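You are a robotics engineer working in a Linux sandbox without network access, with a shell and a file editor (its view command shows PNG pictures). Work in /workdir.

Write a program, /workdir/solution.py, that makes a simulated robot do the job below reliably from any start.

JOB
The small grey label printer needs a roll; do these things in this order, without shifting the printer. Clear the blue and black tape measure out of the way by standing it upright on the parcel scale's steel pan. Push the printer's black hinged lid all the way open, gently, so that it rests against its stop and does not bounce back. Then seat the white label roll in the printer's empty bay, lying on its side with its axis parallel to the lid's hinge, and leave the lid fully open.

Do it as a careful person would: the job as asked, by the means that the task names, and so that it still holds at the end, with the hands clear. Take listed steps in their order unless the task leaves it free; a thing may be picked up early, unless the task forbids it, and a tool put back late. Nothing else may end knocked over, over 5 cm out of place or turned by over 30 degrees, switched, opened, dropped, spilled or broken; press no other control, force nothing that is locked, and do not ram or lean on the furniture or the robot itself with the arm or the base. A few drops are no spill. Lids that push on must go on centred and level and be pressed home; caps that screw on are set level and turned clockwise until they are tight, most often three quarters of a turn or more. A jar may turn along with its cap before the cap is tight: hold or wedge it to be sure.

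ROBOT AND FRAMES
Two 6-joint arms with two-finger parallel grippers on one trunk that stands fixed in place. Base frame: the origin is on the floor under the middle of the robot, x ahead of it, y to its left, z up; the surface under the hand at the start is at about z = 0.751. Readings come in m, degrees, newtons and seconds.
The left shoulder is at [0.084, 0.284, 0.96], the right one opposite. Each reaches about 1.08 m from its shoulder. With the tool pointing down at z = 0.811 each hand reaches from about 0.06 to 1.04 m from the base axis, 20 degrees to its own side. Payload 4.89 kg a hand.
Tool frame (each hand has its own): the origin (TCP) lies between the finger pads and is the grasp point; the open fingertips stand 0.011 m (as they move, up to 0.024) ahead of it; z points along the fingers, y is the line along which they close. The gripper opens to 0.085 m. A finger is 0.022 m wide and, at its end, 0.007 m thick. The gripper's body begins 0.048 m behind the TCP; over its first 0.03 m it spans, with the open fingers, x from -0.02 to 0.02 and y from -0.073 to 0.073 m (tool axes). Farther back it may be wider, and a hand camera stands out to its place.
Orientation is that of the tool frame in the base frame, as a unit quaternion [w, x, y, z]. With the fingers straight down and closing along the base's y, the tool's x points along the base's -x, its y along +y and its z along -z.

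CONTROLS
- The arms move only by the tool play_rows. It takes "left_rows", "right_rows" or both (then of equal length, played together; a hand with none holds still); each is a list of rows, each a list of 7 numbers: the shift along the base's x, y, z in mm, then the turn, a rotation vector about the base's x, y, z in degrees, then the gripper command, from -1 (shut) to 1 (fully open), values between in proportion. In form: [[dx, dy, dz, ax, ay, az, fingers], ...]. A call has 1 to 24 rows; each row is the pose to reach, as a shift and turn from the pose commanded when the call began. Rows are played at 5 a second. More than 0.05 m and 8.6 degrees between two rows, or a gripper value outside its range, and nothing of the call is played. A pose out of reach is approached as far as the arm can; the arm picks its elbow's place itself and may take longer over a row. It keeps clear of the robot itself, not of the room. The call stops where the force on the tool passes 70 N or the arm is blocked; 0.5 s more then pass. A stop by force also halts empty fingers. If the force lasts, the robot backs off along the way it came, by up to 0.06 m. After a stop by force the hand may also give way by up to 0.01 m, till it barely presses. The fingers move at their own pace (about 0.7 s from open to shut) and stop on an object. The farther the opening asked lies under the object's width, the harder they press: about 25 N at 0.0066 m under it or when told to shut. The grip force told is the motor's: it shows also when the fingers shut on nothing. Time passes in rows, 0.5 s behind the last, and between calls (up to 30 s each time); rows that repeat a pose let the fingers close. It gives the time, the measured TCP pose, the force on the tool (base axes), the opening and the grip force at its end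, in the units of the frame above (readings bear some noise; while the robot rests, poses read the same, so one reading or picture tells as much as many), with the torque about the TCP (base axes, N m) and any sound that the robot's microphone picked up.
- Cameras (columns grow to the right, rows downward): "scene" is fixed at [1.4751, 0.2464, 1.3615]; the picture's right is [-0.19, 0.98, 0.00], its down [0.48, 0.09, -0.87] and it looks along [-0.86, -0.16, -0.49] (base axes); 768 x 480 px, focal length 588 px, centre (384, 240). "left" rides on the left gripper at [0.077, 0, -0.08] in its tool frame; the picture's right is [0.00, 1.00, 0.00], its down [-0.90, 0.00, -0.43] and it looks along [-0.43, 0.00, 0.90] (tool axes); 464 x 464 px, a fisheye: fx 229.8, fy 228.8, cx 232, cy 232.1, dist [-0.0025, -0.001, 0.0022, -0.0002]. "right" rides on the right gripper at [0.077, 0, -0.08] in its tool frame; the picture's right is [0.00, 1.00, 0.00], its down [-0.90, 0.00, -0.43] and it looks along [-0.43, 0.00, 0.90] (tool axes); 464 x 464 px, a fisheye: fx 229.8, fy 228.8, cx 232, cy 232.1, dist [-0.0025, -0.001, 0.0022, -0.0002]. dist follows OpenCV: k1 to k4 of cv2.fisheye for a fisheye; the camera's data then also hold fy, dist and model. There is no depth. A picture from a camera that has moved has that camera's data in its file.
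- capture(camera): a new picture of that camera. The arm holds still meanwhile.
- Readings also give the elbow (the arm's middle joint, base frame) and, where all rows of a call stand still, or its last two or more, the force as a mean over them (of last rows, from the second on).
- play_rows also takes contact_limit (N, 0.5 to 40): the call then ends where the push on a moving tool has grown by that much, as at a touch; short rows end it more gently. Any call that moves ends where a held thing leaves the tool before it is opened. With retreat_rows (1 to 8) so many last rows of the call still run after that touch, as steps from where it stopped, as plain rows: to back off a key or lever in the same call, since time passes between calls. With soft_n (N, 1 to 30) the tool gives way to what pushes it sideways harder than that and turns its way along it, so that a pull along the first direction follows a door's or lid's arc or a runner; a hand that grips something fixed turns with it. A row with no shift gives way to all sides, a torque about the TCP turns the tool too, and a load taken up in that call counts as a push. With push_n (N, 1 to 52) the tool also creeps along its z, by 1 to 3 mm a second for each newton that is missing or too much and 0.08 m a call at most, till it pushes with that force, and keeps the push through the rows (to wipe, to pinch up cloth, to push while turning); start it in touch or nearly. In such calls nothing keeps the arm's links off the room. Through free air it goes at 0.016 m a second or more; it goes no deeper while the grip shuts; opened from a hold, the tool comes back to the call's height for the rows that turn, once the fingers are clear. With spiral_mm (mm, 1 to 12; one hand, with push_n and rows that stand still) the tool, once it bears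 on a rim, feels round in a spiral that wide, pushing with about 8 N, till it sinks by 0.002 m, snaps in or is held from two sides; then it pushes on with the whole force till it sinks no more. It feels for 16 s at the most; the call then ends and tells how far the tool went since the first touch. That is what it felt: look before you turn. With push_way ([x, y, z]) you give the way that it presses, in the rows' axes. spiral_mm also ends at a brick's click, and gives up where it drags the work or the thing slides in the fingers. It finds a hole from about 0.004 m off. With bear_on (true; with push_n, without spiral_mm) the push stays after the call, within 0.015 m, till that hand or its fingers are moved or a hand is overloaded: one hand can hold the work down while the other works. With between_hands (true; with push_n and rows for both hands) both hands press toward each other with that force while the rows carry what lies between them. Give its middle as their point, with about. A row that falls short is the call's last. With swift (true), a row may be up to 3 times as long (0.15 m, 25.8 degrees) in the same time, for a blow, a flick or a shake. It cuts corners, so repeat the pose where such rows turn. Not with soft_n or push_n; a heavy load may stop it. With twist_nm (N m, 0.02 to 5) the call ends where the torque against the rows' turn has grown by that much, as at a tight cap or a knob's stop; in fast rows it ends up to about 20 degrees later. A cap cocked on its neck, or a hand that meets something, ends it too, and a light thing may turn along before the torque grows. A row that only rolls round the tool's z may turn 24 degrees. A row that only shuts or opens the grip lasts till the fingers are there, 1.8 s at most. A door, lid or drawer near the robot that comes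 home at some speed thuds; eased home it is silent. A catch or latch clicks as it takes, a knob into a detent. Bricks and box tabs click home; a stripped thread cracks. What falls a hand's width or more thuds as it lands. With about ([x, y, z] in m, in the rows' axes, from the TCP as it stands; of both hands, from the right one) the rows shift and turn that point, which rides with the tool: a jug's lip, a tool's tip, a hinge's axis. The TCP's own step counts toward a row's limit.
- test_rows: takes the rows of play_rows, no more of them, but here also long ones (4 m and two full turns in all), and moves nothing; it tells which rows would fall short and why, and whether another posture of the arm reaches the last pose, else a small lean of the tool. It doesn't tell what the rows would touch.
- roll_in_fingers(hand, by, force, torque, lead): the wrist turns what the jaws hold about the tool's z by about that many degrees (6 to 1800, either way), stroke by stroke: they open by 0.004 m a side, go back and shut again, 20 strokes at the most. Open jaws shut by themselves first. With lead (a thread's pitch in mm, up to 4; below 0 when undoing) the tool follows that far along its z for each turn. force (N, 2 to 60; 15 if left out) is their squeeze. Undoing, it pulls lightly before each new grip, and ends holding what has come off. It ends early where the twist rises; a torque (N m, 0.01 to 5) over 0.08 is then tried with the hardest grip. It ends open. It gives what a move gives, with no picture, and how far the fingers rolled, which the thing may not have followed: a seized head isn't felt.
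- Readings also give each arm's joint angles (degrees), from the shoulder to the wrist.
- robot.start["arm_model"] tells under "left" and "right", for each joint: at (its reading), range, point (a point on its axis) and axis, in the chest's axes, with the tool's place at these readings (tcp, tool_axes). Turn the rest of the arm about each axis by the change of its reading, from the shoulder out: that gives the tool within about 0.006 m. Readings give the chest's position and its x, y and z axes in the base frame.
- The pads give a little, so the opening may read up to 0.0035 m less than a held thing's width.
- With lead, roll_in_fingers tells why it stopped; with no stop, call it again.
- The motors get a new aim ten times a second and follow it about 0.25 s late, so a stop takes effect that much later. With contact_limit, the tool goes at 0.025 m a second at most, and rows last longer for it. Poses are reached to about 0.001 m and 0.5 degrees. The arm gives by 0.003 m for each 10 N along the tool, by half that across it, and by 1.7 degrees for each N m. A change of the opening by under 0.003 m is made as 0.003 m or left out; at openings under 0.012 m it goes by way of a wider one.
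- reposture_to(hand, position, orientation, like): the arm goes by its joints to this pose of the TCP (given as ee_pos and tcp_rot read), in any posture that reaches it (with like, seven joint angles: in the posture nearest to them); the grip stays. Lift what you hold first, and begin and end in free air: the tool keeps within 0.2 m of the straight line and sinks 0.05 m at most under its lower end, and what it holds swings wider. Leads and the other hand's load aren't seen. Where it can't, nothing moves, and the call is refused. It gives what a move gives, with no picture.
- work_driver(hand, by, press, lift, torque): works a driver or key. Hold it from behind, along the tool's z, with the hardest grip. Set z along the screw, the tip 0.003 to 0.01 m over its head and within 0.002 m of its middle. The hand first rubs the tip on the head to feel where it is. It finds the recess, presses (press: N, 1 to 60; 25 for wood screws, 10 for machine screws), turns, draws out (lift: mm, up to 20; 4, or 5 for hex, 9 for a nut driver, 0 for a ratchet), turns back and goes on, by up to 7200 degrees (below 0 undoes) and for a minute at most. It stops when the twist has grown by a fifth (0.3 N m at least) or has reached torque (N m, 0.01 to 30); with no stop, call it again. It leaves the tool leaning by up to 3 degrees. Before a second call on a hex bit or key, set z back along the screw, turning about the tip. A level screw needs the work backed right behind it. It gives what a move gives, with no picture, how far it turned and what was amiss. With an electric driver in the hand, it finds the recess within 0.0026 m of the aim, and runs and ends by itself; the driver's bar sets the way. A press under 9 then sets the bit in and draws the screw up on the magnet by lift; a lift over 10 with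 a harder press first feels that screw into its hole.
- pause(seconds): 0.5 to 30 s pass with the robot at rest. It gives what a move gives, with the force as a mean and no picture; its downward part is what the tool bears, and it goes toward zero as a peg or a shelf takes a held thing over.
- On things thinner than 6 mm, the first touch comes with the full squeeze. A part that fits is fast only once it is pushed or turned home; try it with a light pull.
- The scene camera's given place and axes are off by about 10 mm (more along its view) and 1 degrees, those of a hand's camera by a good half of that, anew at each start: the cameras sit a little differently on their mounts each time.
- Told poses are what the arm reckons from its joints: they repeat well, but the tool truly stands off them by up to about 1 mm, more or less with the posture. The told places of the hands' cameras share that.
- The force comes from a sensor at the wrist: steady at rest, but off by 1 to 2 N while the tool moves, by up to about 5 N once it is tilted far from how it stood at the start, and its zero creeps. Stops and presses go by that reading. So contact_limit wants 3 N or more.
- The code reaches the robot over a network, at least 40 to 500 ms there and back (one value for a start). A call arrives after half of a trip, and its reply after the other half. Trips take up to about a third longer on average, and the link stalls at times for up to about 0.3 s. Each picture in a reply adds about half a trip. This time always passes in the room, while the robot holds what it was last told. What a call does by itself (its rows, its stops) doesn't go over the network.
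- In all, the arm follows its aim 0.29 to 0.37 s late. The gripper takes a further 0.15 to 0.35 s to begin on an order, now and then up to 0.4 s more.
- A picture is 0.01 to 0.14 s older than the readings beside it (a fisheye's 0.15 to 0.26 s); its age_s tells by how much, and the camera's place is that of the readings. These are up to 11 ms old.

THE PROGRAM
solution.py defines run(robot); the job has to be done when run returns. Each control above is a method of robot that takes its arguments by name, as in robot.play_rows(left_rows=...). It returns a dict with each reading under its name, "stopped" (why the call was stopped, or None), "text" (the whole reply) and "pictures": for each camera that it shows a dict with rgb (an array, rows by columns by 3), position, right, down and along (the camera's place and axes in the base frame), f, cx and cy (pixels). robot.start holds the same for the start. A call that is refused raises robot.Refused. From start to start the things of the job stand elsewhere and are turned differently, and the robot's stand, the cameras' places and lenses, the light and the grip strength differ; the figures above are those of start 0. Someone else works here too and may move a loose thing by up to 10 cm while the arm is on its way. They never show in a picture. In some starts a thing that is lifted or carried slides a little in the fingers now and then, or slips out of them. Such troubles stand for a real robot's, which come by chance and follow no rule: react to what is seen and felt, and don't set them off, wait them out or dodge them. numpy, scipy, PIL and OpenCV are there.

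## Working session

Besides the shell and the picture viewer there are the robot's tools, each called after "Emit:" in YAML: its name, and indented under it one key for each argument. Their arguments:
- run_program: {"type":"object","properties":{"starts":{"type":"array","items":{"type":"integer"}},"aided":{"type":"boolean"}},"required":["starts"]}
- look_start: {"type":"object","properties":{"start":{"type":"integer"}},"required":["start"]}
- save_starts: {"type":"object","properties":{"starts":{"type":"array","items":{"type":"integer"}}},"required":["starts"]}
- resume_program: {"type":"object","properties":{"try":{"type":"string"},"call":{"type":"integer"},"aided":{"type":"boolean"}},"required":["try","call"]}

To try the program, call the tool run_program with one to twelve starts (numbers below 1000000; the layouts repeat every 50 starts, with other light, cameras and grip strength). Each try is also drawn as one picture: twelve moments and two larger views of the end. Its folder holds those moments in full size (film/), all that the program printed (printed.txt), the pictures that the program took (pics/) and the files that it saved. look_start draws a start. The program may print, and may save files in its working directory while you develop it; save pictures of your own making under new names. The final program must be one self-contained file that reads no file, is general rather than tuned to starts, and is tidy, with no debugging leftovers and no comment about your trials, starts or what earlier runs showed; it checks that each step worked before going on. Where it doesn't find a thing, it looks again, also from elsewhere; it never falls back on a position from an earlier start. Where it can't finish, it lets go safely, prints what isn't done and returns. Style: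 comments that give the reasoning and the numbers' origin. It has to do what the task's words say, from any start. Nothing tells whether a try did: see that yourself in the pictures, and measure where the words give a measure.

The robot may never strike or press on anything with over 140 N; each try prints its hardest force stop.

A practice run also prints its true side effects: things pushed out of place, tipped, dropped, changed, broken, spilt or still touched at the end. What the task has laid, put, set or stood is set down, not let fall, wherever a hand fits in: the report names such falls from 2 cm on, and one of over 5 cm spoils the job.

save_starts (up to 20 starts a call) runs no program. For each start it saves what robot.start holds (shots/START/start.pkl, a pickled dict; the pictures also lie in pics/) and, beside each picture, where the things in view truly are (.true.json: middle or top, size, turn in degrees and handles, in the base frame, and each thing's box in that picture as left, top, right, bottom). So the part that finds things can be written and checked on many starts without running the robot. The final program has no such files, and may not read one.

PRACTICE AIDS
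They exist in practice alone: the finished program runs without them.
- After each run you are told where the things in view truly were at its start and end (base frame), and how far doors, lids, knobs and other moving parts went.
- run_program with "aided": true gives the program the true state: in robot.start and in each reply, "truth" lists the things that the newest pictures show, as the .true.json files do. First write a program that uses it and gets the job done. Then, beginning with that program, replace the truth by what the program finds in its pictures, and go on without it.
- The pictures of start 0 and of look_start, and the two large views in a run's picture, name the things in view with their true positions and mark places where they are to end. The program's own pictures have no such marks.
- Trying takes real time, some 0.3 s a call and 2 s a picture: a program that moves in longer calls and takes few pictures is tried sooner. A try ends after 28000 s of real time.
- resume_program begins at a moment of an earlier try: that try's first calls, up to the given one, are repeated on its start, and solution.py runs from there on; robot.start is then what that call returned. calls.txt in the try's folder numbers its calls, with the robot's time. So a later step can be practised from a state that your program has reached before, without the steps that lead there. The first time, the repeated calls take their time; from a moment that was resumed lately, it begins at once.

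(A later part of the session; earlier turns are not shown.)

Emit:
run_program:
  starts: [30005,30110,30214,30319,30422,30529,30633,30737,30841,30946,31002,31108]

```text
start 30005: the program ran to its end; ended at 392 s after 124 calls; force stops 0; side effects: none; picture: runs/076_start30005/film.png
truly, at the start (base frame, m): tape measure middle [0.923, 0.067, 0.915], turned -97.0 degrees; scale platter top [0.804, -0.328, 0.818], turned -100.0 degrees; printer lid middle [0.921, 0.067, 0.876], turned to -0.0 degrees (shut 0.0, open 100.0); label roll middle [0.341, -0.079, 0.797], turned -104.0 degrees; bench lamp switch middle [0.579, 0.347, 1.151], turned to 8.0 degrees (shut -8.0, open 8.0); daylight lamp box middle [0.517, -0.429, 0.87], turned -97.0 degrees; short carton flap middle [0.759, -0.514, 1.055], turned to 120.0 degrees (shut 0.0, open 120.0); tare button middle [0.632, -0.362, 0.806], slid to -0.0 (shut 0.0, open 0.003); scale switch middle [0.621, -0.426, 0.806], turned to 8.0 degrees (shut -8.0, open 8.0); daylight lamp box middle [0.499, -0.563, 0.87], turned -92.0 degrees; print button middle [0.814, 0.125, 0.885], slid to -0.0 (shut 0.0, open 0.003)
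truly, at the end (base frame, m): tape measure middle [0.765, -0.224, 0.852], turned 162.0 degrees; scale platter top [0.804, -0.328, 0.818], turned -100.0 degrees; printer lid middle [0.994, 0.059, 0.936], turned to 100.0 degrees (shut 0.0, open 100.0); label roll middle [0.917, 0.071, 0.817], turned -97.0 degrees; long carton flap middle [0.581, -0.759, 1.06], turned to 120.0 degrees (shut 0.0, open 120.0); daylight lamp box middle [0.499, -0.563, 0.87], turned -92.0 degrees; short carton flap middle [0.759, -0.514, 1.055], turned to 120.0 degrees (shut 0.0, open 120.0); daylight lamp box middle [0.517, -0.429, 0.87], turned -97.0 degrees; daylight lamp box middle [0.486, -0.697, 0.87], turned -101.0 degrees
truly, parts that move: printer lid turns from 0 (shut) to 100 (open) degrees: -0 at the start, -0 to 100 on the way, 100 at the end; bench lamp switch turns from -8 (shut) to 8 (open) degrees: 8 at the start, 8 to 8 on the way, 8 at the end; short carton flap turns from 0 (shut) to 120 (open) degrees: 120 at the start, 120 to 120 on the way, 120 at the end; tare button slides from 0 (shut) to 3 (open) mm: -0 at the start, -0 to -0 on the way, -0 at the end; scale switch turns from -8 (shut) to 8 (open) degrees: 8 at the start, 8 to 8 on the way, 8 at the end; print button slides from 0 (shut) to 3 (open) mm: -0 at the start, -0 to -0 on the way, -0 at the end; long carton flap turns from 0 (shut) to 120 (open) degrees: 120 at the start, 120 to 120 on the way, 120 at the end; printer switch turns from -8 (shut) to 8 (open) degrees: -8 at the start, -8 to -8 on the way, -8 at the end

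start 30110: the program ran to its end; ended at 409 s after 133 calls; force stops 0; side effects: none; picture: runs/076_start30110/film.png
truly, at the start (base frame, m): tape measure middle [0.95, 0.273, 0.91], turned -83.0 degrees; scale platter top [0.92, -0.116, 0.814], turned -76.0 degrees; printer lid middle [0.949, 0.273, 0.872], turned to -0.0 degrees (shut 0.0, open 100.0); label roll middle [0.47, -0.049, 0.793], turned -145.0 degrees; bench lamp switch middle [0.551, 0.466, 1.146], turned to 8.0 degrees (shut -8.0, open 8.0); daylight lamp box middle [0.669, -0.303, 0.866], turned -83.0 degrees; tare button middle [0.775, -0.215, 0.801], slid to -0.0 (shut 0.0, open 0.003); daylight lamp box middle [0.682, -0.437, 0.866], turned -78.0 degrees; scale switch middle [0.79, -0.278, 0.801], turned to 8.0 degrees (shut -8.0, open 8.0); short carton flap middle [0.925, -0.329, 1.05], turned to 120.0 degrees (shut 0.0, open 120.0)
truly, at the end (base frame, m): tape measure middle [0.859, -0.081, 0.847], turned -176.0 degrees; scale platter top [0.92, -0.116, 0.814], turned -76.0 degrees; printer lid middle [1.022, 0.282, 0.932], turned to 100.0 degrees (shut 0.0, open 100.0); label roll middle [0.944, 0.275, 0.812], turned -83.0 degrees; bench lamp switch middle [0.551, 0.466, 1.146], turned to 8.0 degrees (shut -8.0, open 8.0); long carton flap middle [0.808, -0.609, 1.055], turned to 120.0 degrees (shut 0.0, open 120.0)
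truly, parts that move: printer lid turns from 0 (shut) to 100 (open) degrees: -0 at the start, -0 to 100 on the way, 100 at the end; bench lamp switch turns from -8 (shut) to 8 (open) degrees: 8 at the start, 8 to 8 on the way, 8 at the end; tare button slides from 0 (shut) to 3 (open) mm: -0 at the start, -0 to -0 on the way, -0 at the end; scale switch turns from -8 (shut) to 8 (open) degrees: 8 at the start, 8 to 8 on the way, 8 at the end; short carton flap turns from 0 (shut) to 120 (open) degrees: 120 at the start, 120 to 120 on the way, 120 at the end; long carton flap turns from 0 (shut) to 120 (open) degrees: 120 at the start, -0.2 to 120 on the way, 120 at the end; printer switch turns from -8 (shut) to 8 (open) degrees: -8 at the start, -8 to -8 on the way, -8 at the end; print button slides from 0 (shut) to 3 (open) mm: -0 at the start, -0 to -0 on the way, -0 at the end

start 30214: the program ran to its end; ended at 406 s after 139 calls; force stops 0; side effects: none; picture: runs/076_start30214/film.png
truly, at the start (base frame, m): tape measure middle [0.846, 0.19, 0.906], turned -88.0 degrees; scale platter top [0.802, -0.158, 0.809], turned -88.0 degrees; printer lid middle [0.845, 0.19, 0.867], turned to -0.0 degrees (shut 0.0, open 100.0); label roll middle [0.261, -0.136, 0.788], turned 163.0 degrees; bench lamp switch middle [0.464, 0.414, 1.142], turned to 8.0 degrees (shut -8.0, open 8.0); short carton flap middle [0.773, -0.409, 1.045], turned to 120.0 degrees (shut 0.0, open 120.0); daylight lamp box middle [0.52, -0.362, 0.861], turned -88.0 degrees; tare button middle [0.64, -0.225, 0.797], slid to -0.0 (shut 0.0, open 0.003); print button middle [0.73, 0.23, 0.875], slid to -0.0 (shut 0.0, open 0.003); scale switch middle [0.642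, -0.29, 0.797], turned to 8.0 degrees (shut -8.0, open 8.0); printer switch middle [0.733, 0.141, 0.876], turned to -8.0 degrees (shut -8.0, open 8.0)
truly, at the end (base frame, m): tape measure middle [0.799, -0.151, 0.843], turned -146.0 degrees; printer lid middle [0.918, 0.194, 0.927], turned to 100.0 degrees (shut 0.0, open 100.0); label roll middle [0.84, 0.197, 0.807], turned -87.0 degrees; long carton flap middle [0.634, -0.679, 1.05], turned to 120.0 degrees (shut 0.0, open 120.0); daylight lamp box middle [0.523, -0.497, 0.861], turned -83.0 degrees; short carton flap middle [0.773, -0.409, 1.045], turned to 120.0 degrees (shut 0.0, open 120.0); daylight lamp box middle [0.52, -0.362, 0.861], turned -88.0 degrees; daylight lamp box middle [0.531, -0.632, 0.861], turned -92.0 degrees
truly, parts that move: printer lid turns from 0 (shut) to 100 (open) degrees: -0 at the start, -0 to 100 on the way, 100 at the end; bench lamp switch turns from -8 (shut) to 8 (open) degrees: 8 at the start, 8 to 8 on the way, 8 at the end; short carton flap turns from 0 (shut) to 120 (open) degrees: 120 at the start, 120 to 120 on the way, 120 at the end; tare button slides from 0 (shut) to 3 (open) mm: -0 at the start, -0 to -0 on the way, -0 at the end; print button slides from 0 (shut) to 3 (open) mm: -0 at the start, -0 to -0 on the way, -0 at the end; scale switch turns from -8 (shut) to 8 (open) degrees: 8 at the start, 8 to 8 on the way, 8 at the end; printer switch turns from -8 (shut) to 8 (open) degrees: -8 at the start, -8 to -8 on the way, -8 at the end; long carton flap turns from 0 (shut) to 120 (open) degrees: 120 at the start, 120 to 120 on the way, 120 at the end

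start 30319: the program ran to its end; ended at 384 s after 131 calls; force stops 0; side effects: none; picture: runs/076_start30319/film.png
truly, at the start (base frame, m): tape measure middle [0.71, -0.037, 0.902], turned 51.0 degrees; scale platter top [0.961, 0.185, 0.806], turned 51.0 degrees; printer lid middle [0.712, -0.038, 0.863], turned to -0.0 degrees (shut 0.0, open 100.0); label roll middle [1.003, -0.182, 0.786], turned 175.0 degrees; label printer plug middle [0.607, -0.259, 0.818], turned 141.0 degrees; print button middle [0.771, -0.144, 0.872], slid to -0.0 (shut 0.0, open 0.003); printer switch middle [0.828, -0.075, 0.872], turned to -8.0 degrees (shut -8.0, open 8.0); label printer cord middle [0.65, -0.179, 0.755]; label printer middle [0.775, -0.09, 0.808], turned 51.0 degrees
truly, at the end (base frame, m): tape measure middle [0.865, 0.151, 0.839], turned 30.0 degrees; scale platter top [0.961, 0.185, 0.806], turned 51.0 degrees; printer lid middle [0.653, 0.007, 0.923], turned to 100.0 degrees (shut 0.0, open 100.0); label roll middle [0.716, -0.038, 0.804], turned -129.0 degrees; long carton flap middle [0.73, 0.462, 0.992], turned to -0.2 degrees (shut 0.0, open 120.0)
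truly, parts that move: printer lid turns from 0 (shut) to 100 (open) degrees: -0 at the start, -0 to 100 on the way, 100 at the end; print button slides from 0 (shut) to 3 (open) mm: -0 at the start, -0 to -0 on the way, -0 at the end; printer switch turns from -8 (shut) to 8 (open) degrees: -8 at the start, -8 to -8 on the way, -8 at the end; long carton flap turns from 0 (shut) to 120 (open) degrees: -0.2 at the start, -0.2 to -0.2 on the way, -0.2 at the end; long carton flap turns from 0 (shut) to 120 (open) degrees: -0.2 at the start, -0.2 to -0.2 on the way, -0.2 at the end; tare button slides from 0 (shut) to 3 (open) mm: -0 at the start, -0 to -0 on the way, -0 at the end; long carton flap turns from 0 (shut) to 120 (open) degrees: -0.2 at the start, -0.2 to -0.2 on the way, -0.2 at the end; scale switch turns from -8 (shut) to 8 (open) degrees: 8 at the start, 8 to 8 on the way, 8 at the end

start 30422: the program ran to its end; ended at 340 s after 123 calls; force stops 0; side effects: none; picture: runs/076_start30422/film.png
truly, at the start (base frame, m): tape measure middle [0.876, 0.316, 0.91], turned -85.0 degrees; scale platter top [0.851, -0.017, 0.814], turned -85.0 degrees; printer lid middle [0.874, 0.316, 0.871], turned to -0.0 degrees (shut 0.0, open 100.0); label roll middle [0.516, 0.035, 0.793], turned -142.0 degrees; bench lamp switch middle [0.481, 0.519, 1.146], turned to 8.0 degrees (shut -8.0, open 8.0); daylight lamp box middle [0.581, -0.253, 0.866], turned -85.0 degrees; print button middle [0.757, 0.351, 0.88], slid to -0.0 (shut 0.0, open 0.003); printer switch middle [0.766, 0.261, 0.88], turned to -8.0 degrees (shut -8.0, open 8.0)
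truly, at the end (base frame, m): tape measure middle [0.85, -0.015, 0.847], turned -163.0 degrees; scale platter top [0.851, -0.017, 0.814], turned -85.0 degrees; printer lid middle [0.947, 0.323, 0.931], turned to 100.0 degrees (shut 0.0, open 100.0); label roll middle [0.87, 0.32, 0.812], turned -85.0 degrees; long carton flap middle [0.712, -0.562, 1.055], turned to 120.0 degrees (shut 0.0, open 120.0); daylight lamp box middle [0.606, -0.522, 0.866], turned -89.0 degrees; daylight lamp box middle [0.591, -0.388, 0.866], turned -80.0 degrees; daylight lamp box middle [0.616, -0.651, 0.866], turned -82.0 degrees
truly, parts that move: printer lid turns from 0 (shut) to 100 (open) degrees: -0 at the start, -0 to 100 on the way, 100 at the end; bench lamp switch turns from -8 (shut) to 8 (open) degrees: 8 at the start, 8 to 8 on the way, 8 at the end; print button slides from 0 (shut) to 3 (open) mm: -0 at the start, -0 to -0 on the way, -0 at the end; printer switch turns from -8 (shut) to 8 (open) degrees: -8 at the start, -8 to -8 on the way, -8 at the end; long carton flap turns from 0 (shut) to 120 (open) degrees: 120 at the start, 120 to 120 on the way, 120 at the end; tare button slides from 0 (shut) to 3 (open) mm: -0 at the start, -0 to -0 on the way, -0 at the end; scale switch turns from -8 (shut) to 8 (open) degrees: 8 at the start, 8 to 8 on the way, 8 at the end; short carton flap turns from 0 (shut) to 120 (open) degrees: 120 at the start, 120 to 120 on the way, 120 at the end

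start 30529: the program ran to its end; ended at 356 s after 124 calls; force stops 0; side effects: none; picture: runs/076_start30529/film.png
truly, at the start (base frame, m): tape measure middle [0.946, 0.114, 0.902], turned -96.0 degrees; scale platter top [0.858, -0.209, 0.805], turned -96.0 degrees; printer lid middle [0.944, 0.114, 0.863], turned to -0.0 degrees (shut 0.0, open 100.0); label roll middle [0.597, 0.136, 0.784], turned -165.0 degrees; bench lamp switch middle [0.597, 0.388, 1.138], turned to 8.0 degrees (shut -8.0, open 8.0); daylight lamp box middle [0.547, -0.388, 0.857], turned -96.0 degrees; tare button middle [0.689, -0.254, 0.793], slid to -0.0 (shut 0.0, open 0.003); scale switch middle [0.682, -0.319, 0.793], turned to 8.0 degrees (shut -8.0, open 8.0); short carton flap middle [0.791, -0.469, 1.042], turned to 120.0 degrees (shut 0.0, open 120.0); cleaning rag middle [0.461, 0.285, 0.746], its own corners [[0.327, 0.345, 0.745], [0.328, 0.342, 0.747], [0.587, 0.351, 0.747], [0.588, 0.353, 0.745]], 52% lying open; print button middle [0.836, 0.17, 0.872], slid to -0.0 (shut 0.0, open 0.003); daylight lamp box middle [0.532, -0.522, 0.857], turned -91.0 degrees
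truly, at the end (base frame, m): tape measure middle [0.813, -0.16, 0.839], turned 164.0 degrees; printer lid middle [1.017, 0.107, 0.923], turned to 100.0 degrees (shut 0.0, open 100.0); label roll middle [0.94, 0.113, 0.803], turned -96.0 degrees; bench lamp switch middle [0.597, 0.388, 1.138], turned to 8.0 degrees (shut -8.0, open 8.0); long carton flap middle [0.617, -0.717, 1.047], turned to 120.0 degrees (shut 0.0, open 120.0); daylight lamp box middle [0.532, -0.522, 0.857], turned -91.0 degrees; daylight lamp box middle [0.547, -0.388, 0.857], turned -96.0 degrees; short carton flap middle [0.791, -0.469, 1.042], turned to 120.0 degrees (shut 0.0, open 120.0); daylight lamp box middle [0.521, -0.657, 0.857], turned -100.0 degrees
truly, parts that move: printer lid turns from 0 (shut) to 100 (open) degrees: -0 at the start, -0 to 100 on the way, 100 at the end; bench lamp switch turns from -8 (shut) to 8 (open) degrees: 8 at the start, 8 to 8 on the way, 8 at the end; tare button slides from 0 (shut) to 3 (open) mm: -0 at the start, -0 to -0 on the way, -0 at the end; scale switch turns from -8 (shut) to 8 (open) degrees: 8 at the start, 8 to 8 on the way, 8 at the end; short carton flap turns from 0 (shut) to 120 (open) degrees: 120 at the start, 120 to 120 on the way, 120 at the end; print button slides from 0 (shut) to 3 (open) mm: -0 at the start, -0 to -0 on the way, -0 at the end; long carton flap turns from 0 (shut) to 120 (open) degrees: 120 at the start, 120 to 120 on the way, 120 at the end; printer switch turns from -8 (shut) to 8 (open) degrees: -8 at the start, -8 to -8 on the way, -8 at the end

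start 30633: the program ran to its end; ended at 397 s after 147 calls; force stops 0; side effects: none; picture: runs/076_start30633/film.png
truly, at the start (base frame, m): tape measure middle [0.893, 0.235, 0.909], turned -89.0 degrees; scale platter top [0.82, -0.094, 0.813], turned -98.0 degrees; printer lid middle [0.891, 0.235, 0.87], turned to -0.0 degrees (shut 0.0, open 100.0); label roll middle [0.525, -0.096, 0.792], turned 93.0 degrees; bench lamp switch middle [0.516, 0.469, 1.145], turned to 8.0 degrees (shut -8.0, open 8.0); daylight lamp box middle [0.552, -0.308, 0.865], turned -89.0 degrees; print button middle [0.778, 0.279, 0.879], slid to -0.0 (shut 0.0, open 0.003); short carton flap middle [0.804, -0.362, 1.049], turned to 120.0 degrees (shut 0.0, open 120.0); tare button middle [0.649, -0.134, 0.8], slid to -0.0 (shut 0.0, open 0.003); scale switch middle [0.64, -0.198, 0.8], turned to 8.0 degrees (shut -8.0, open 8.0); printer switch middle [0.778, 0.189, 0.879], turned to -8.0 degrees (shut -8.0, open 8.0)
truly, at the end (base frame, m): tape measure middle [0.814, -0.09, 0.846], turned -156.0 degrees; scale platter top [0.82, -0.094, 0.813], turned -98.0 degrees; printer lid middle [0.964, 0.236, 0.931], turned to 100.0 degrees (shut 0.0, open 100.0); label roll middle [0.887, 0.238, 0.811], turned 91.0 degrees; long carton flap middle [0.658, -0.627, 1.054], turned to 120.0 degrees (shut 0.0, open 120.0); daylight lamp box middle [0.552, -0.443, 0.865], turned -84.0 degrees; daylight lamp box middle [0.556, -0.578, 0.865], turned -93.0 degrees; daylight lamp box middle [0.552, -0.308, 0.865], turned -89.0 degrees
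truly, parts that move: printer lid turns from 0 (shut) to 100 (open) degrees: -0 at the start, -0 to 100 on the way, 100 at the end; bench lamp switch turns from -8 (shut) to 8 (open) degrees: 8 at the start, 8 to 8 on the way, 8 at the end; print button slides from 0 (shut) to 3 (open) mm: -0 at the start, -0 to -0 on the way, -0 at the end; short carton flap turns from 0 (shut) to 120 (open) degrees: 120 at the start, 120 to 120 on the way, 120 at the end; tare button slides from 0 (shut) to 3 (open) mm: -0 at the start, -0 to -0 on the way, -0 at the end; scale switch turns from -8 (shut) to 8 (open) degrees: 8 at the start, 8 to 8 on the way, 8 at the end; printer switch turns from -8 (shut) to 8 (open) degrees: -8 at the start, -8 to -8 on the way, -8 at the end; long carton flap turns from 0 (shut) to 120 (open) degrees: 120 at the start, 120 to 120 on the way, 120 at the end

start 30737: the program ran to its end; ended at 394 s after 128 calls; force stops 0; side effects: none; picture: runs/076_start30737/film.png
truly, at the start (base frame, m): tape measure middle [0.883, 0.117, 0.912], turned -94.0 degrees; scale platter top [0.754, -0.13, 0.816], turned -11.0 degrees; printer lid middle [0.882, 0.117, 0.874], turned to -0.0 degrees (shut 0.0, open 100.0); label roll middle [0.366, 0.095, 0.795], turned 7.0 degrees; daylight lamp box middle [0.5, -0.398, 0.868], turned -94.0 degrees; short carton flap middle [0.747, -0.471, 1.052], turned to 120.0 degrees (shut 0.0, open 120.0); parcel scale middle [0.748, -0.159, 0.787], turned -11.0 degrees; tare button middle [0.783, -0.303, 0.803], slid to -0.0 (shut 0.0, open 0.003); daylight lamp box middle [0.489, -0.532, 0.868], turned -89.0 degrees; printer switch middle [0.766, 0.08, 0.882], turned to -8.0 degrees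 (shut -8.0, open 8.0); cleaning rag middle [0.393, 0.273, 0.756], its own corners [[0.257, 0.329, 0.756], [0.259, 0.326, 0.758], [0.517, 0.343, 0.758], [0.518, 0.344, 0.756]], 52% lying open; print button middle [0.772, 0.17, 0.882], slid to -0.0 (shut 0.0, open 0.003)
truly, at the end (base frame, m): tape measure middle [0.756, -0.127, 0.849], turned -132.0 degrees; scale platter top [0.754, -0.13, 0.816], turned -11.0 degrees; printer lid middle [0.954, 0.115, 0.934], turned to 100.0 degrees (shut 0.0, open 100.0); label roll middle [0.877, 0.12, 0.814], turned 87.0 degrees; long carton flap middle [0.581, -0.724, 1.057], turned to 120.0 degrees (shut 0.0, open 120.0); short carton flap middle [0.747, -0.471, 1.052], turned to 120.0 degrees (shut 0.0, open 120.0); daylight lamp box middle [0.489, -0.532, 0.868], turned -89.0 degrees; daylight lamp box middle [0.5, -0.398, 0.868], turned -94.0 degrees; daylight lamp box middle [0.483, -0.667, 0.868], turned -98.0 degrees; daylight lamp box middle [0.685, -0.54, 0.879], turned -4.0 degrees
truly, parts that move: printer lid turns from 0 (shut) to 100 (open) degrees: -0 at the start, -0 to 100 on the way, 100 at the end; short carton flap turns from 0 (shut) to 120 (open) degrees: 120 at the start, 120 to 120 on the way, 120 at the end; tare button slides from 0 (shut) to 3 (open) mm: -0 at the start, -0 to -0 on the way, -0 at the end; printer switch turns from -8 (shut) to 8 (open) degrees: -8 at the start, -8 to -8 on the way, -8 at the end; print button slides from 0 (shut) to 3 (open) mm: -0 at the start, -0 to -0 on the way, -0 at the end; long carton flap turns from 0 (shut) to 120 (open) degrees: 120 at the start, 120 to 120 on the way, 120 at the end; long carton flap turns from 0 (shut) to 120 (open) degrees: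 120 at the start, 120 to 120 on the way, 120 at the end; scale switch turns from -8 (shut) to 8 (open) degrees: 8 at the start, 8 to 8 on the way, 8 at the end

start 30841: the program ran to its end; ended at 353 s after 128 calls; force stops 0; side effects: none; picture: runs/076_start30841/film.png
truly, at the start (base frame, m): tape measure middle [0.861, 0.251, 0.898], turned -86.0 degrees; scale platter top [0.829, -0.082, 0.801], turned -86.0 degrees; printer lid middle [0.859, 0.251, 0.859], turned to -0.0 degrees (shut 0.0, open 100.0); label roll middle [0.53, 0.053, 0.78], turned 161.0 degrees; bench lamp switch middle [0.471, 0.463, 1.134], turned to 8.0 degrees (shut -8.0, open 8.0); daylight lamp box middle [0.553, -0.311, 0.853], turned -86.0 degrees; tare button middle [0.669, -0.155, 0.789], slid to -0.0 (shut 0.0, open 0.003); print button middle [0.743, 0.288, 0.868], slid to -0.0 (shut 0.0, open 0.003); scale switch middle [0.674, -0.22, 0.789], turned to 8.0 degrees (shut -8.0, open 8.0); cleaning rag middle [0.354, 0.338, 0.742], its own corners [[0.212, 0.375, 0.741], [0.213, 0.372, 0.743], [0.468, 0.424, 0.743], [0.468, 0.426, 0.741]], 52% lying open
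truly, at the end (base frame, m): tape measure middle [0.829, -0.081, 0.835], turned -147.0 degrees; scale platter top [0.829, -0.082, 0.801], turned -86.0 degrees; printer lid middle [0.932, 0.258, 0.919], turned to 100.0 degrees (shut 0.0, open 100.0); label roll middle [0.855, 0.25, 0.8], turned -85.0 degrees; long carton flap middle [0.677, -0.623, 1.043], turned to 120.0 degrees (shut 0.0, open 120.0); daylight lamp box middle [0.56, -0.446, 0.853], turned -81.0 degrees; daylight lamp box middle [0.572, -0.58, 0.853], turned -90.0 degrees
truly, parts that move: printer lid turns from 0 (shut) to 100 (open) degrees: -0 at the start, -0 to 100 on the way, 100 at the end; bench lamp switch turns from -8 (shut) to 8 (open) degrees: 8 at the start, 8 to 8 on the way, 8 at the end; tare button slides from 0 (shut) to 3 (open) mm: -0 at the start, -0 to -0 on the way, -0 at the end; print button slides from 0 (shut) to 3 (open) mm: -0 at the start, -0 to -0 on the way, -0 at the end; scale switch turns from -8 (shut) to 8 (open) degrees: 8 at the start, 8 to 8 on the way, 8 at the end; long carton flap turns from 0 (shut) to 120 (open) degrees: 120 at the start, 120 to 120 on the way, 120 at the end; printer switch turns from -8 (shut) to 8 (open) degrees: -8 at the start, -8 to -8 on the way, -8 at the end; short carton flap turns from 0 (shut) to 120 (open) degrees: 120 at the start, 120 to 120 on the way, 120 at the end

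start 30946: the program ran to its end; ended at 389 s after 139 calls; force stops 0; side effects: none; picture: runs/076_start30946/film.png
truly, at the start (base frame, m): tape measure middle [0.894, 0.179, 0.902], turned -94.0 degrees; scale platter top [0.724, -0.116, 0.805], turned 173.0 degrees; printer lid middle [0.892, 0.179, 0.863], turned to -0.0 degrees (shut 0.0, open 100.0); label roll middle [0.308, 0.0, 0.784], turned -108.0 degrees; bench lamp switch middle [0.535, 0.439, 1.138], turned to 8.0 degrees (shut -8.0, open 8.0); daylight lamp box middle [0.515, -0.338, 0.857], turned -94.0 degrees; short carton flap middle [0.762, -0.41, 1.042], turned to 120.0 degrees (shut 0.0, open 120.0); parcel scale middle [0.727, -0.086, 0.776], turned 173.0 degrees; print button middle [0.782, 0.231, 0.872], slid to -0.0 (shut 0.0, open 0.003); daylight lamp box middle [0.504, -0.473, 0.857], turned -89.0 degrees; scale switch middle [0.617, 0.062, 0.793], turned to 8.0 degrees (shut -8.0, open 8.0); printer switch middle [0.777, 0.141, 0.872], turned to -8.0 degrees (shut -8.0, open 8.0); tare button middle [0.682, 0.054, 0.793], slid to -0.0 (shut 0.0, open 0.003); daylight lamp box middle [0.7, -0.479, 0.868], turned -4.0 degrees
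truly, at the end (base frame, m): tape measure middle [0.721, -0.116, 0.838], turned -108.0 degrees; scale platter top [0.723, -0.117, 0.805], turned 173.0 degrees; printer lid middle [0.966, 0.174, 0.923], turned to 100.0 degrees (shut 0.0, open 100.0); label roll middle [0.888, 0.182, 0.803], turned -94.0 degrees; long carton flap middle [0.597, -0.664, 1.046], turned to 120.0 degrees (shut 0.0, open 120.0); daylight lamp box middle [0.504, -0.473, 0.857], turned -89.0 degrees; short carton flap middle [0.762, -0.41, 1.042], turned to 120.0 degrees (shut 0.0, open 120.0); daylight lamp box middle [0.499, -0.608, 0.857], turned -98.0 degrees; daylight lamp box middle [0.515, -0.338, 0.857], turned -94.0 degrees
truly, parts that move: printer lid turns from 0 (shut) to 100 (open) degrees: -0 at the start, -0 to 100 on the way, 100 at the end; bench lamp switch turns from -8 (shut) to 8 (open) degrees: 8 at the start, 8 to 8 on the way, 8 at the end; short carton flap turns from 0 (shut) to 120 (open) degrees: 120 at the start, 120 to 120 on the way, 120 at the end; print button slides from 0 (shut) to 3 (open) mm: -0 at the start, -0 to -0 on the way, -0 at the end; scale switch turns from -8 (shut) to 8 (open) degrees: 8 at the start, 8 to 8 on the way, 8 at the end; printer switch turns from -8 (shut) to 8 (open) degrees: -8 at the start, -8 to -8 on the way, -8 at the end; tare button slides from 0 (shut) to 3 (open) mm: -0 at the start, -0 to -0 on the way, -0 at the end; long carton flap turns from 0 (shut) to 120 (open) degrees: 120 at the start, 120 to 120 on the way, 120 at the end

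start 31002: the program ran to its end; ended at 1400 s after 523 calls; force stops 0; side effects: none; picture: runs/076_start31002/film.png
truly, at the start (base frame, m): tape measure middle [0.857, 0.166, 0.905], turned -92.0 degrees; scale platter top [0.791, -0.162, 0.808], turned -92.0 degrees; printer lid middle [0.856, 0.166, 0.866], turned to -0.0 degrees (shut 0.0, open 100.0); label roll middle [0.502, -0.071, 0.787], turned -41.0 degrees; bench lamp switch middle [0.491, 0.417, 1.141], turned to 8.0 degrees (shut -8.0, open 8.0); daylight lamp box middle [0.493, -0.361, 0.86], turned -92.0 degrees; print button middle [0.744, 0.215, 0.875], slid to -0.0 (shut 0.0, open 0.003); short carton flap middle [0.742, -0.426, 1.045], turned to 120.0 degrees (shut 0.0, open 120.0); cleaning rag middle [0.362, 0.305, 0.749], its own corners [[0.224, 0.356, 0.748], [0.226, 0.353, 0.75], [0.484, 0.379, 0.75], [0.484, 0.381, 0.748]], 52% lying open
truly, at the end (base frame, m): tape measure middle [0.785, -0.157, 0.842], turned -150.0 degrees; scale platter top [0.791, -0.162, 0.808], turned -92.0 degrees; printer lid middle [0.929, 0.164, 0.926], turned to 99.7 degrees (shut 0.0, open 100.0); label roll middle [0.647, 0.072, 0.79], turned -180.0 degrees; long carton flap middle [0.584, -0.685, 1.049], turned to 120.0 degrees (shut 0.0, open 120.0); short carton flap middle [0.742, -0.426, 1.045], turned to 120.0 degrees (shut 0.0, open 120.0); daylight lamp box middle [0.486, -0.496, 0.86], turned -87.0 degrees; daylight lamp box middle [0.484, -0.631, 0.86], turned -96.0 degrees; daylight lamp box middle [0.493, -0.361, 0.86], turned -92.0 degrees
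truly, parts that move: printer lid turns from 0 (shut) to 100 (open) degrees: -0 at the start, -0 to 100 on the way, 99.7 at the end; bench lamp switch turns from -8 (shut) to 8 (open) degrees: 8 at the start, 8 to 8 on the way, 8 at the end; print button slides from 0 (shut) to 3 (open) mm: -0 at the start, -0 to -0 on the way, -0 at the end; short carton flap turns from 0 (shut) to 120 (open) degrees: 120 at the start, 120 to 120 on the way, 120 at the end; long carton flap turns from 0 (shut) to 120 (open) degrees: 120 at the start, 120 to 120 on the way, 120 at the end; printer switch turns from -8 (shut) to 8 (open) degrees: -8 at the start, -8 to -8 on the way, -8 at the end; tare button slides from 0 (shut) to 3 (open) mm: -0 at the start, -0 to -0 on the way, -0 at the end; long carton flap turns from 0 (shut) to 120 (open) degrees: 120 at the start, 120 to 120 on the way, 120 at the end
Giving up: the fingers did not get round the roll. Not done: seat the roll.

start 31108: the program ran to its end; ended at 388 s after 125 calls; force stops 0; side effects: none; picture: runs/076_start31108/film.png
truly, at the start (base frame, m): tape measure middle [0.849, 0.22, 0.91], turned -87.0 degrees; scale platter top [0.81, -0.113, 0.814], turned -87.0 degrees; printer lid middle [0.847, 0.22, 0.871], turned to -0.0 degrees (shut 0.0, open 100.0); label roll middle [0.42, -0.189, 0.793], turned 61.0 degrees; bench lamp switch middle [0.464, 0.439, 1.146], turned to 8.0 degrees (shut -8.0, open 8.0); short carton flap middle [0.783, -0.38, 1.05], turned to 120.0 degrees (shut 0.0, open 120.0); daylight lamp box middle [0.529, -0.336, 0.866], turned -87.0 degrees; tare button middle [0.649, -0.182, 0.801], slid to -0.0 (shut 0.0, open 0.003); scale switch middle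 [0.652, -0.247, 0.801], turned to 8.0 degrees (shut -8.0, open 8.0); daylight lamp box middle [0.534, -0.471, 0.866], turned -82.0 degrees; print button middle [0.732, 0.259, 0.88], slid to -0.0 (shut 0.0, open 0.003)
truly, at the end (base frame, m): tape measure middle [0.808, -0.108, 0.847], turned -146.0 degrees; scale platter top [0.81, -0.113, 0.814], turned -87.0 degrees; printer lid middle [0.921, 0.224, 0.932], turned to 100.0 degrees (shut 0.0, open 100.0); label roll middle [0.844, 0.214, 0.812], turned 93.0 degrees; bench lamp switch middle [0.464, 0.439, 1.146], turned to 8.0 degrees (shut -8.0, open 8.0); long carton flap middle [0.647, -0.651, 1.055], turned to 120.0 degrees (shut 0.0, open 120.0); daylight lamp box middle [0.534, -0.471, 0.866], turned -82.0 degrees; daylight lamp box middle [0.543, -0.606, 0.866], turned -91.0 degrees; daylight lamp box middle [0.529, -0.336, 0.866], turned -87.0 degrees; short carton flap middle [0.783, -0.38, 1.05], turned to 120.0 degrees (shut 0.0, open 120.0)
truly, parts that move: printer lid turns from 0 (shut) to 100 (open) degrees: -0 at the start, -0 to 100 on the way, 100 at the end; bench lamp switch turns from -8 (shut) to 8 (open) degrees: 8 at the start, 8 to 8 on the way, 8 at the end; short carton flap turns from 0 (shut) to 120 (open) degrees: 120 at the start, 120 to 120 on the way, 120 at the end; tare button slides from 0 (shut) to 3 (open) mm: -0 at the start, -0 to -0 on the way, -0 at the end; scale switch turns from -8 (shut) to 8 (open) degrees: 8 at the start, 8 to 8 on the way, 8 at the end; print button slides from 0 (shut) to 3 (open) mm: -0 at the start, -0 to -0 on the way, -0 at the end; long carton flap turns from 0 (shut) to 120 (open) degrees: 120 at the start, 120 to 120 on the way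, 120 at the end; printer switch turns from -8 (shut) to 8 (open) degrees: -8 at the start, -8 to -8 on the way, -8 at the end
```

View /workdir/runs/076_start31002/film.png

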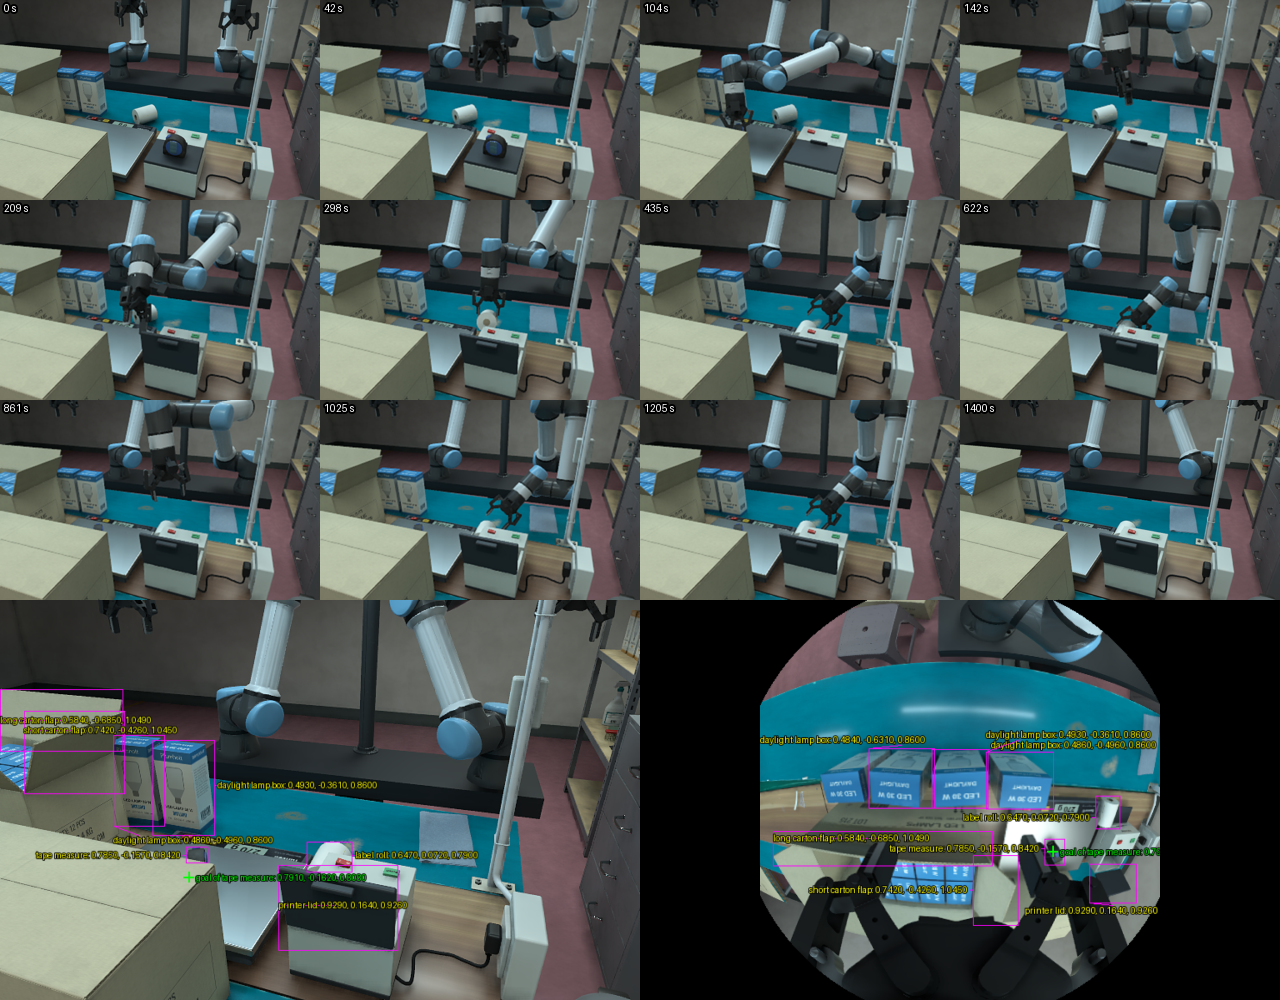

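```bash
cd /workdir && cat calls.py; ls runs/076_start31002 runs/076_start31002/pics | head -60; sed -n 85,150p runs/076_start31002/calls.txt | cut -c1-220
```

```text
import pickle,sys,numpy as np
np.set_printoptions(precision=1,suppress=True,linewidth=200)
for n,name,k,r in pickle.load(open('runs/%s/calls.pkl'%sys.argv[1],'rb')):
    if int(sys.argv[2])<=n<=int(sys.argv[3]) and name!='capture':
        sd='right' if 'right_rows' in k else 'left'; rows=k.get(sd+'_rows',[[]])
        print(n,r['time_s'],len(rows),np.array(rows[-1]),k.get('contact_limit'),r[sd+'_ee_pos'],r[sd+'_force'],r[sd+'_ft_torque'],r[sd+'_finger_gap'],r[sd+'_finger_force'],str(r['stopped'])[:18],r[sd+'_joint angles'] if len(sys.argv)>4 else '')
runs/076_start31002:
calls.txt
film
film.png
pics
printed.txt
solution.py

runs/076_start31002/pics:
000_left.json
000_left.png
000_right.json
000_right.png
000_scene.json
000_scene.png
005_left.json
005_left.png
009_left.json
009_left.png
012_left.json
012_left.png
016_left.json
016_left.png
019_left.json
019_left.png
021_left.json
021_left.png
024_left.json
024_left.png
028_left.json
028_left.png
031_left.json
031_left.png
034_left.json
034_left.png
049_left.json
049_left.png
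051_left.json
051_left.png
055_left.json
055_left.png
058_left.json
058_left.png
061_left.json
061_left.png
110_left.json
110_left.png
112_left.json
112_left.png
116_left.json
116_left.png
118_left.json
118_left.png
121_left.json
121_left.png
123_left.json
123_left.png
125_left.json
125_left.png
129_left.json
85 224.8 s play_rows
86 227.6 s play_rows
87 227.7 s capture
88 231.6 s play_rows
89 231.6 s capture
90 237.8 s play_rows
91 240.5 s play_rows
92 240.5 s capture
93 243.9 s play_rows
94 244.0 s capture
95 253.0 s play_rows
96 253.1 s capture
97 257.3 s play_rows
98 257.3 s capture
99 261.0 s play_rows
100 261.0 s capture
101 267.2 s play_rows
102 268.9 s play_rows
103 268.9 s capture
104 272.4 s play_rows
105 272.4 s capture
106 280.9 s play_rows
107 281.0 s capture
108 282.1 s play_rows
109 285.9 s play_rows
110 288.0 s play_rows
111 289.7 s play_rows
112 298.0 s play_rows
113 300.0 s play_rows
114 302.9 s play_rows
115 305.7 s play_rows
116 305.8 s capture
117 311.6 s play_rows
118 313.4 s play_rows
119 313.4 s capture
120 319.3 s play_rows
121 324.9 s play_rows
122 325.8 s play_rows
123 325.8 s capture
124 329.4 s play_rows
125 329.4 s capture
126 332.3 s play_rows
127 332.4 s capture
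128 338.6 s play_rows
129 343.5 s play_rows
130 343.5 s capture
131 349.2 s play_rows
132 350.3 s play_rows
133 350.4 s capture
134 364.1 s play_rows
135 364.1 s capture
136 365.3 s play_rows
137 369.2 s play_rows
138 370.6 s play_rows
139 372.1 s play_rows
140 373.8 s play_rows
141 379.6 s play_rows
142 379.7 s capture
143 385.6 s play_rows
144 387.4 s play_rows
145 387.4 s capture
146 393.3 s play_rows
147 398.9 s play_rows
148 399.8 s play_rows
149 399.8 s capture
150 403.4 s play_rows
```

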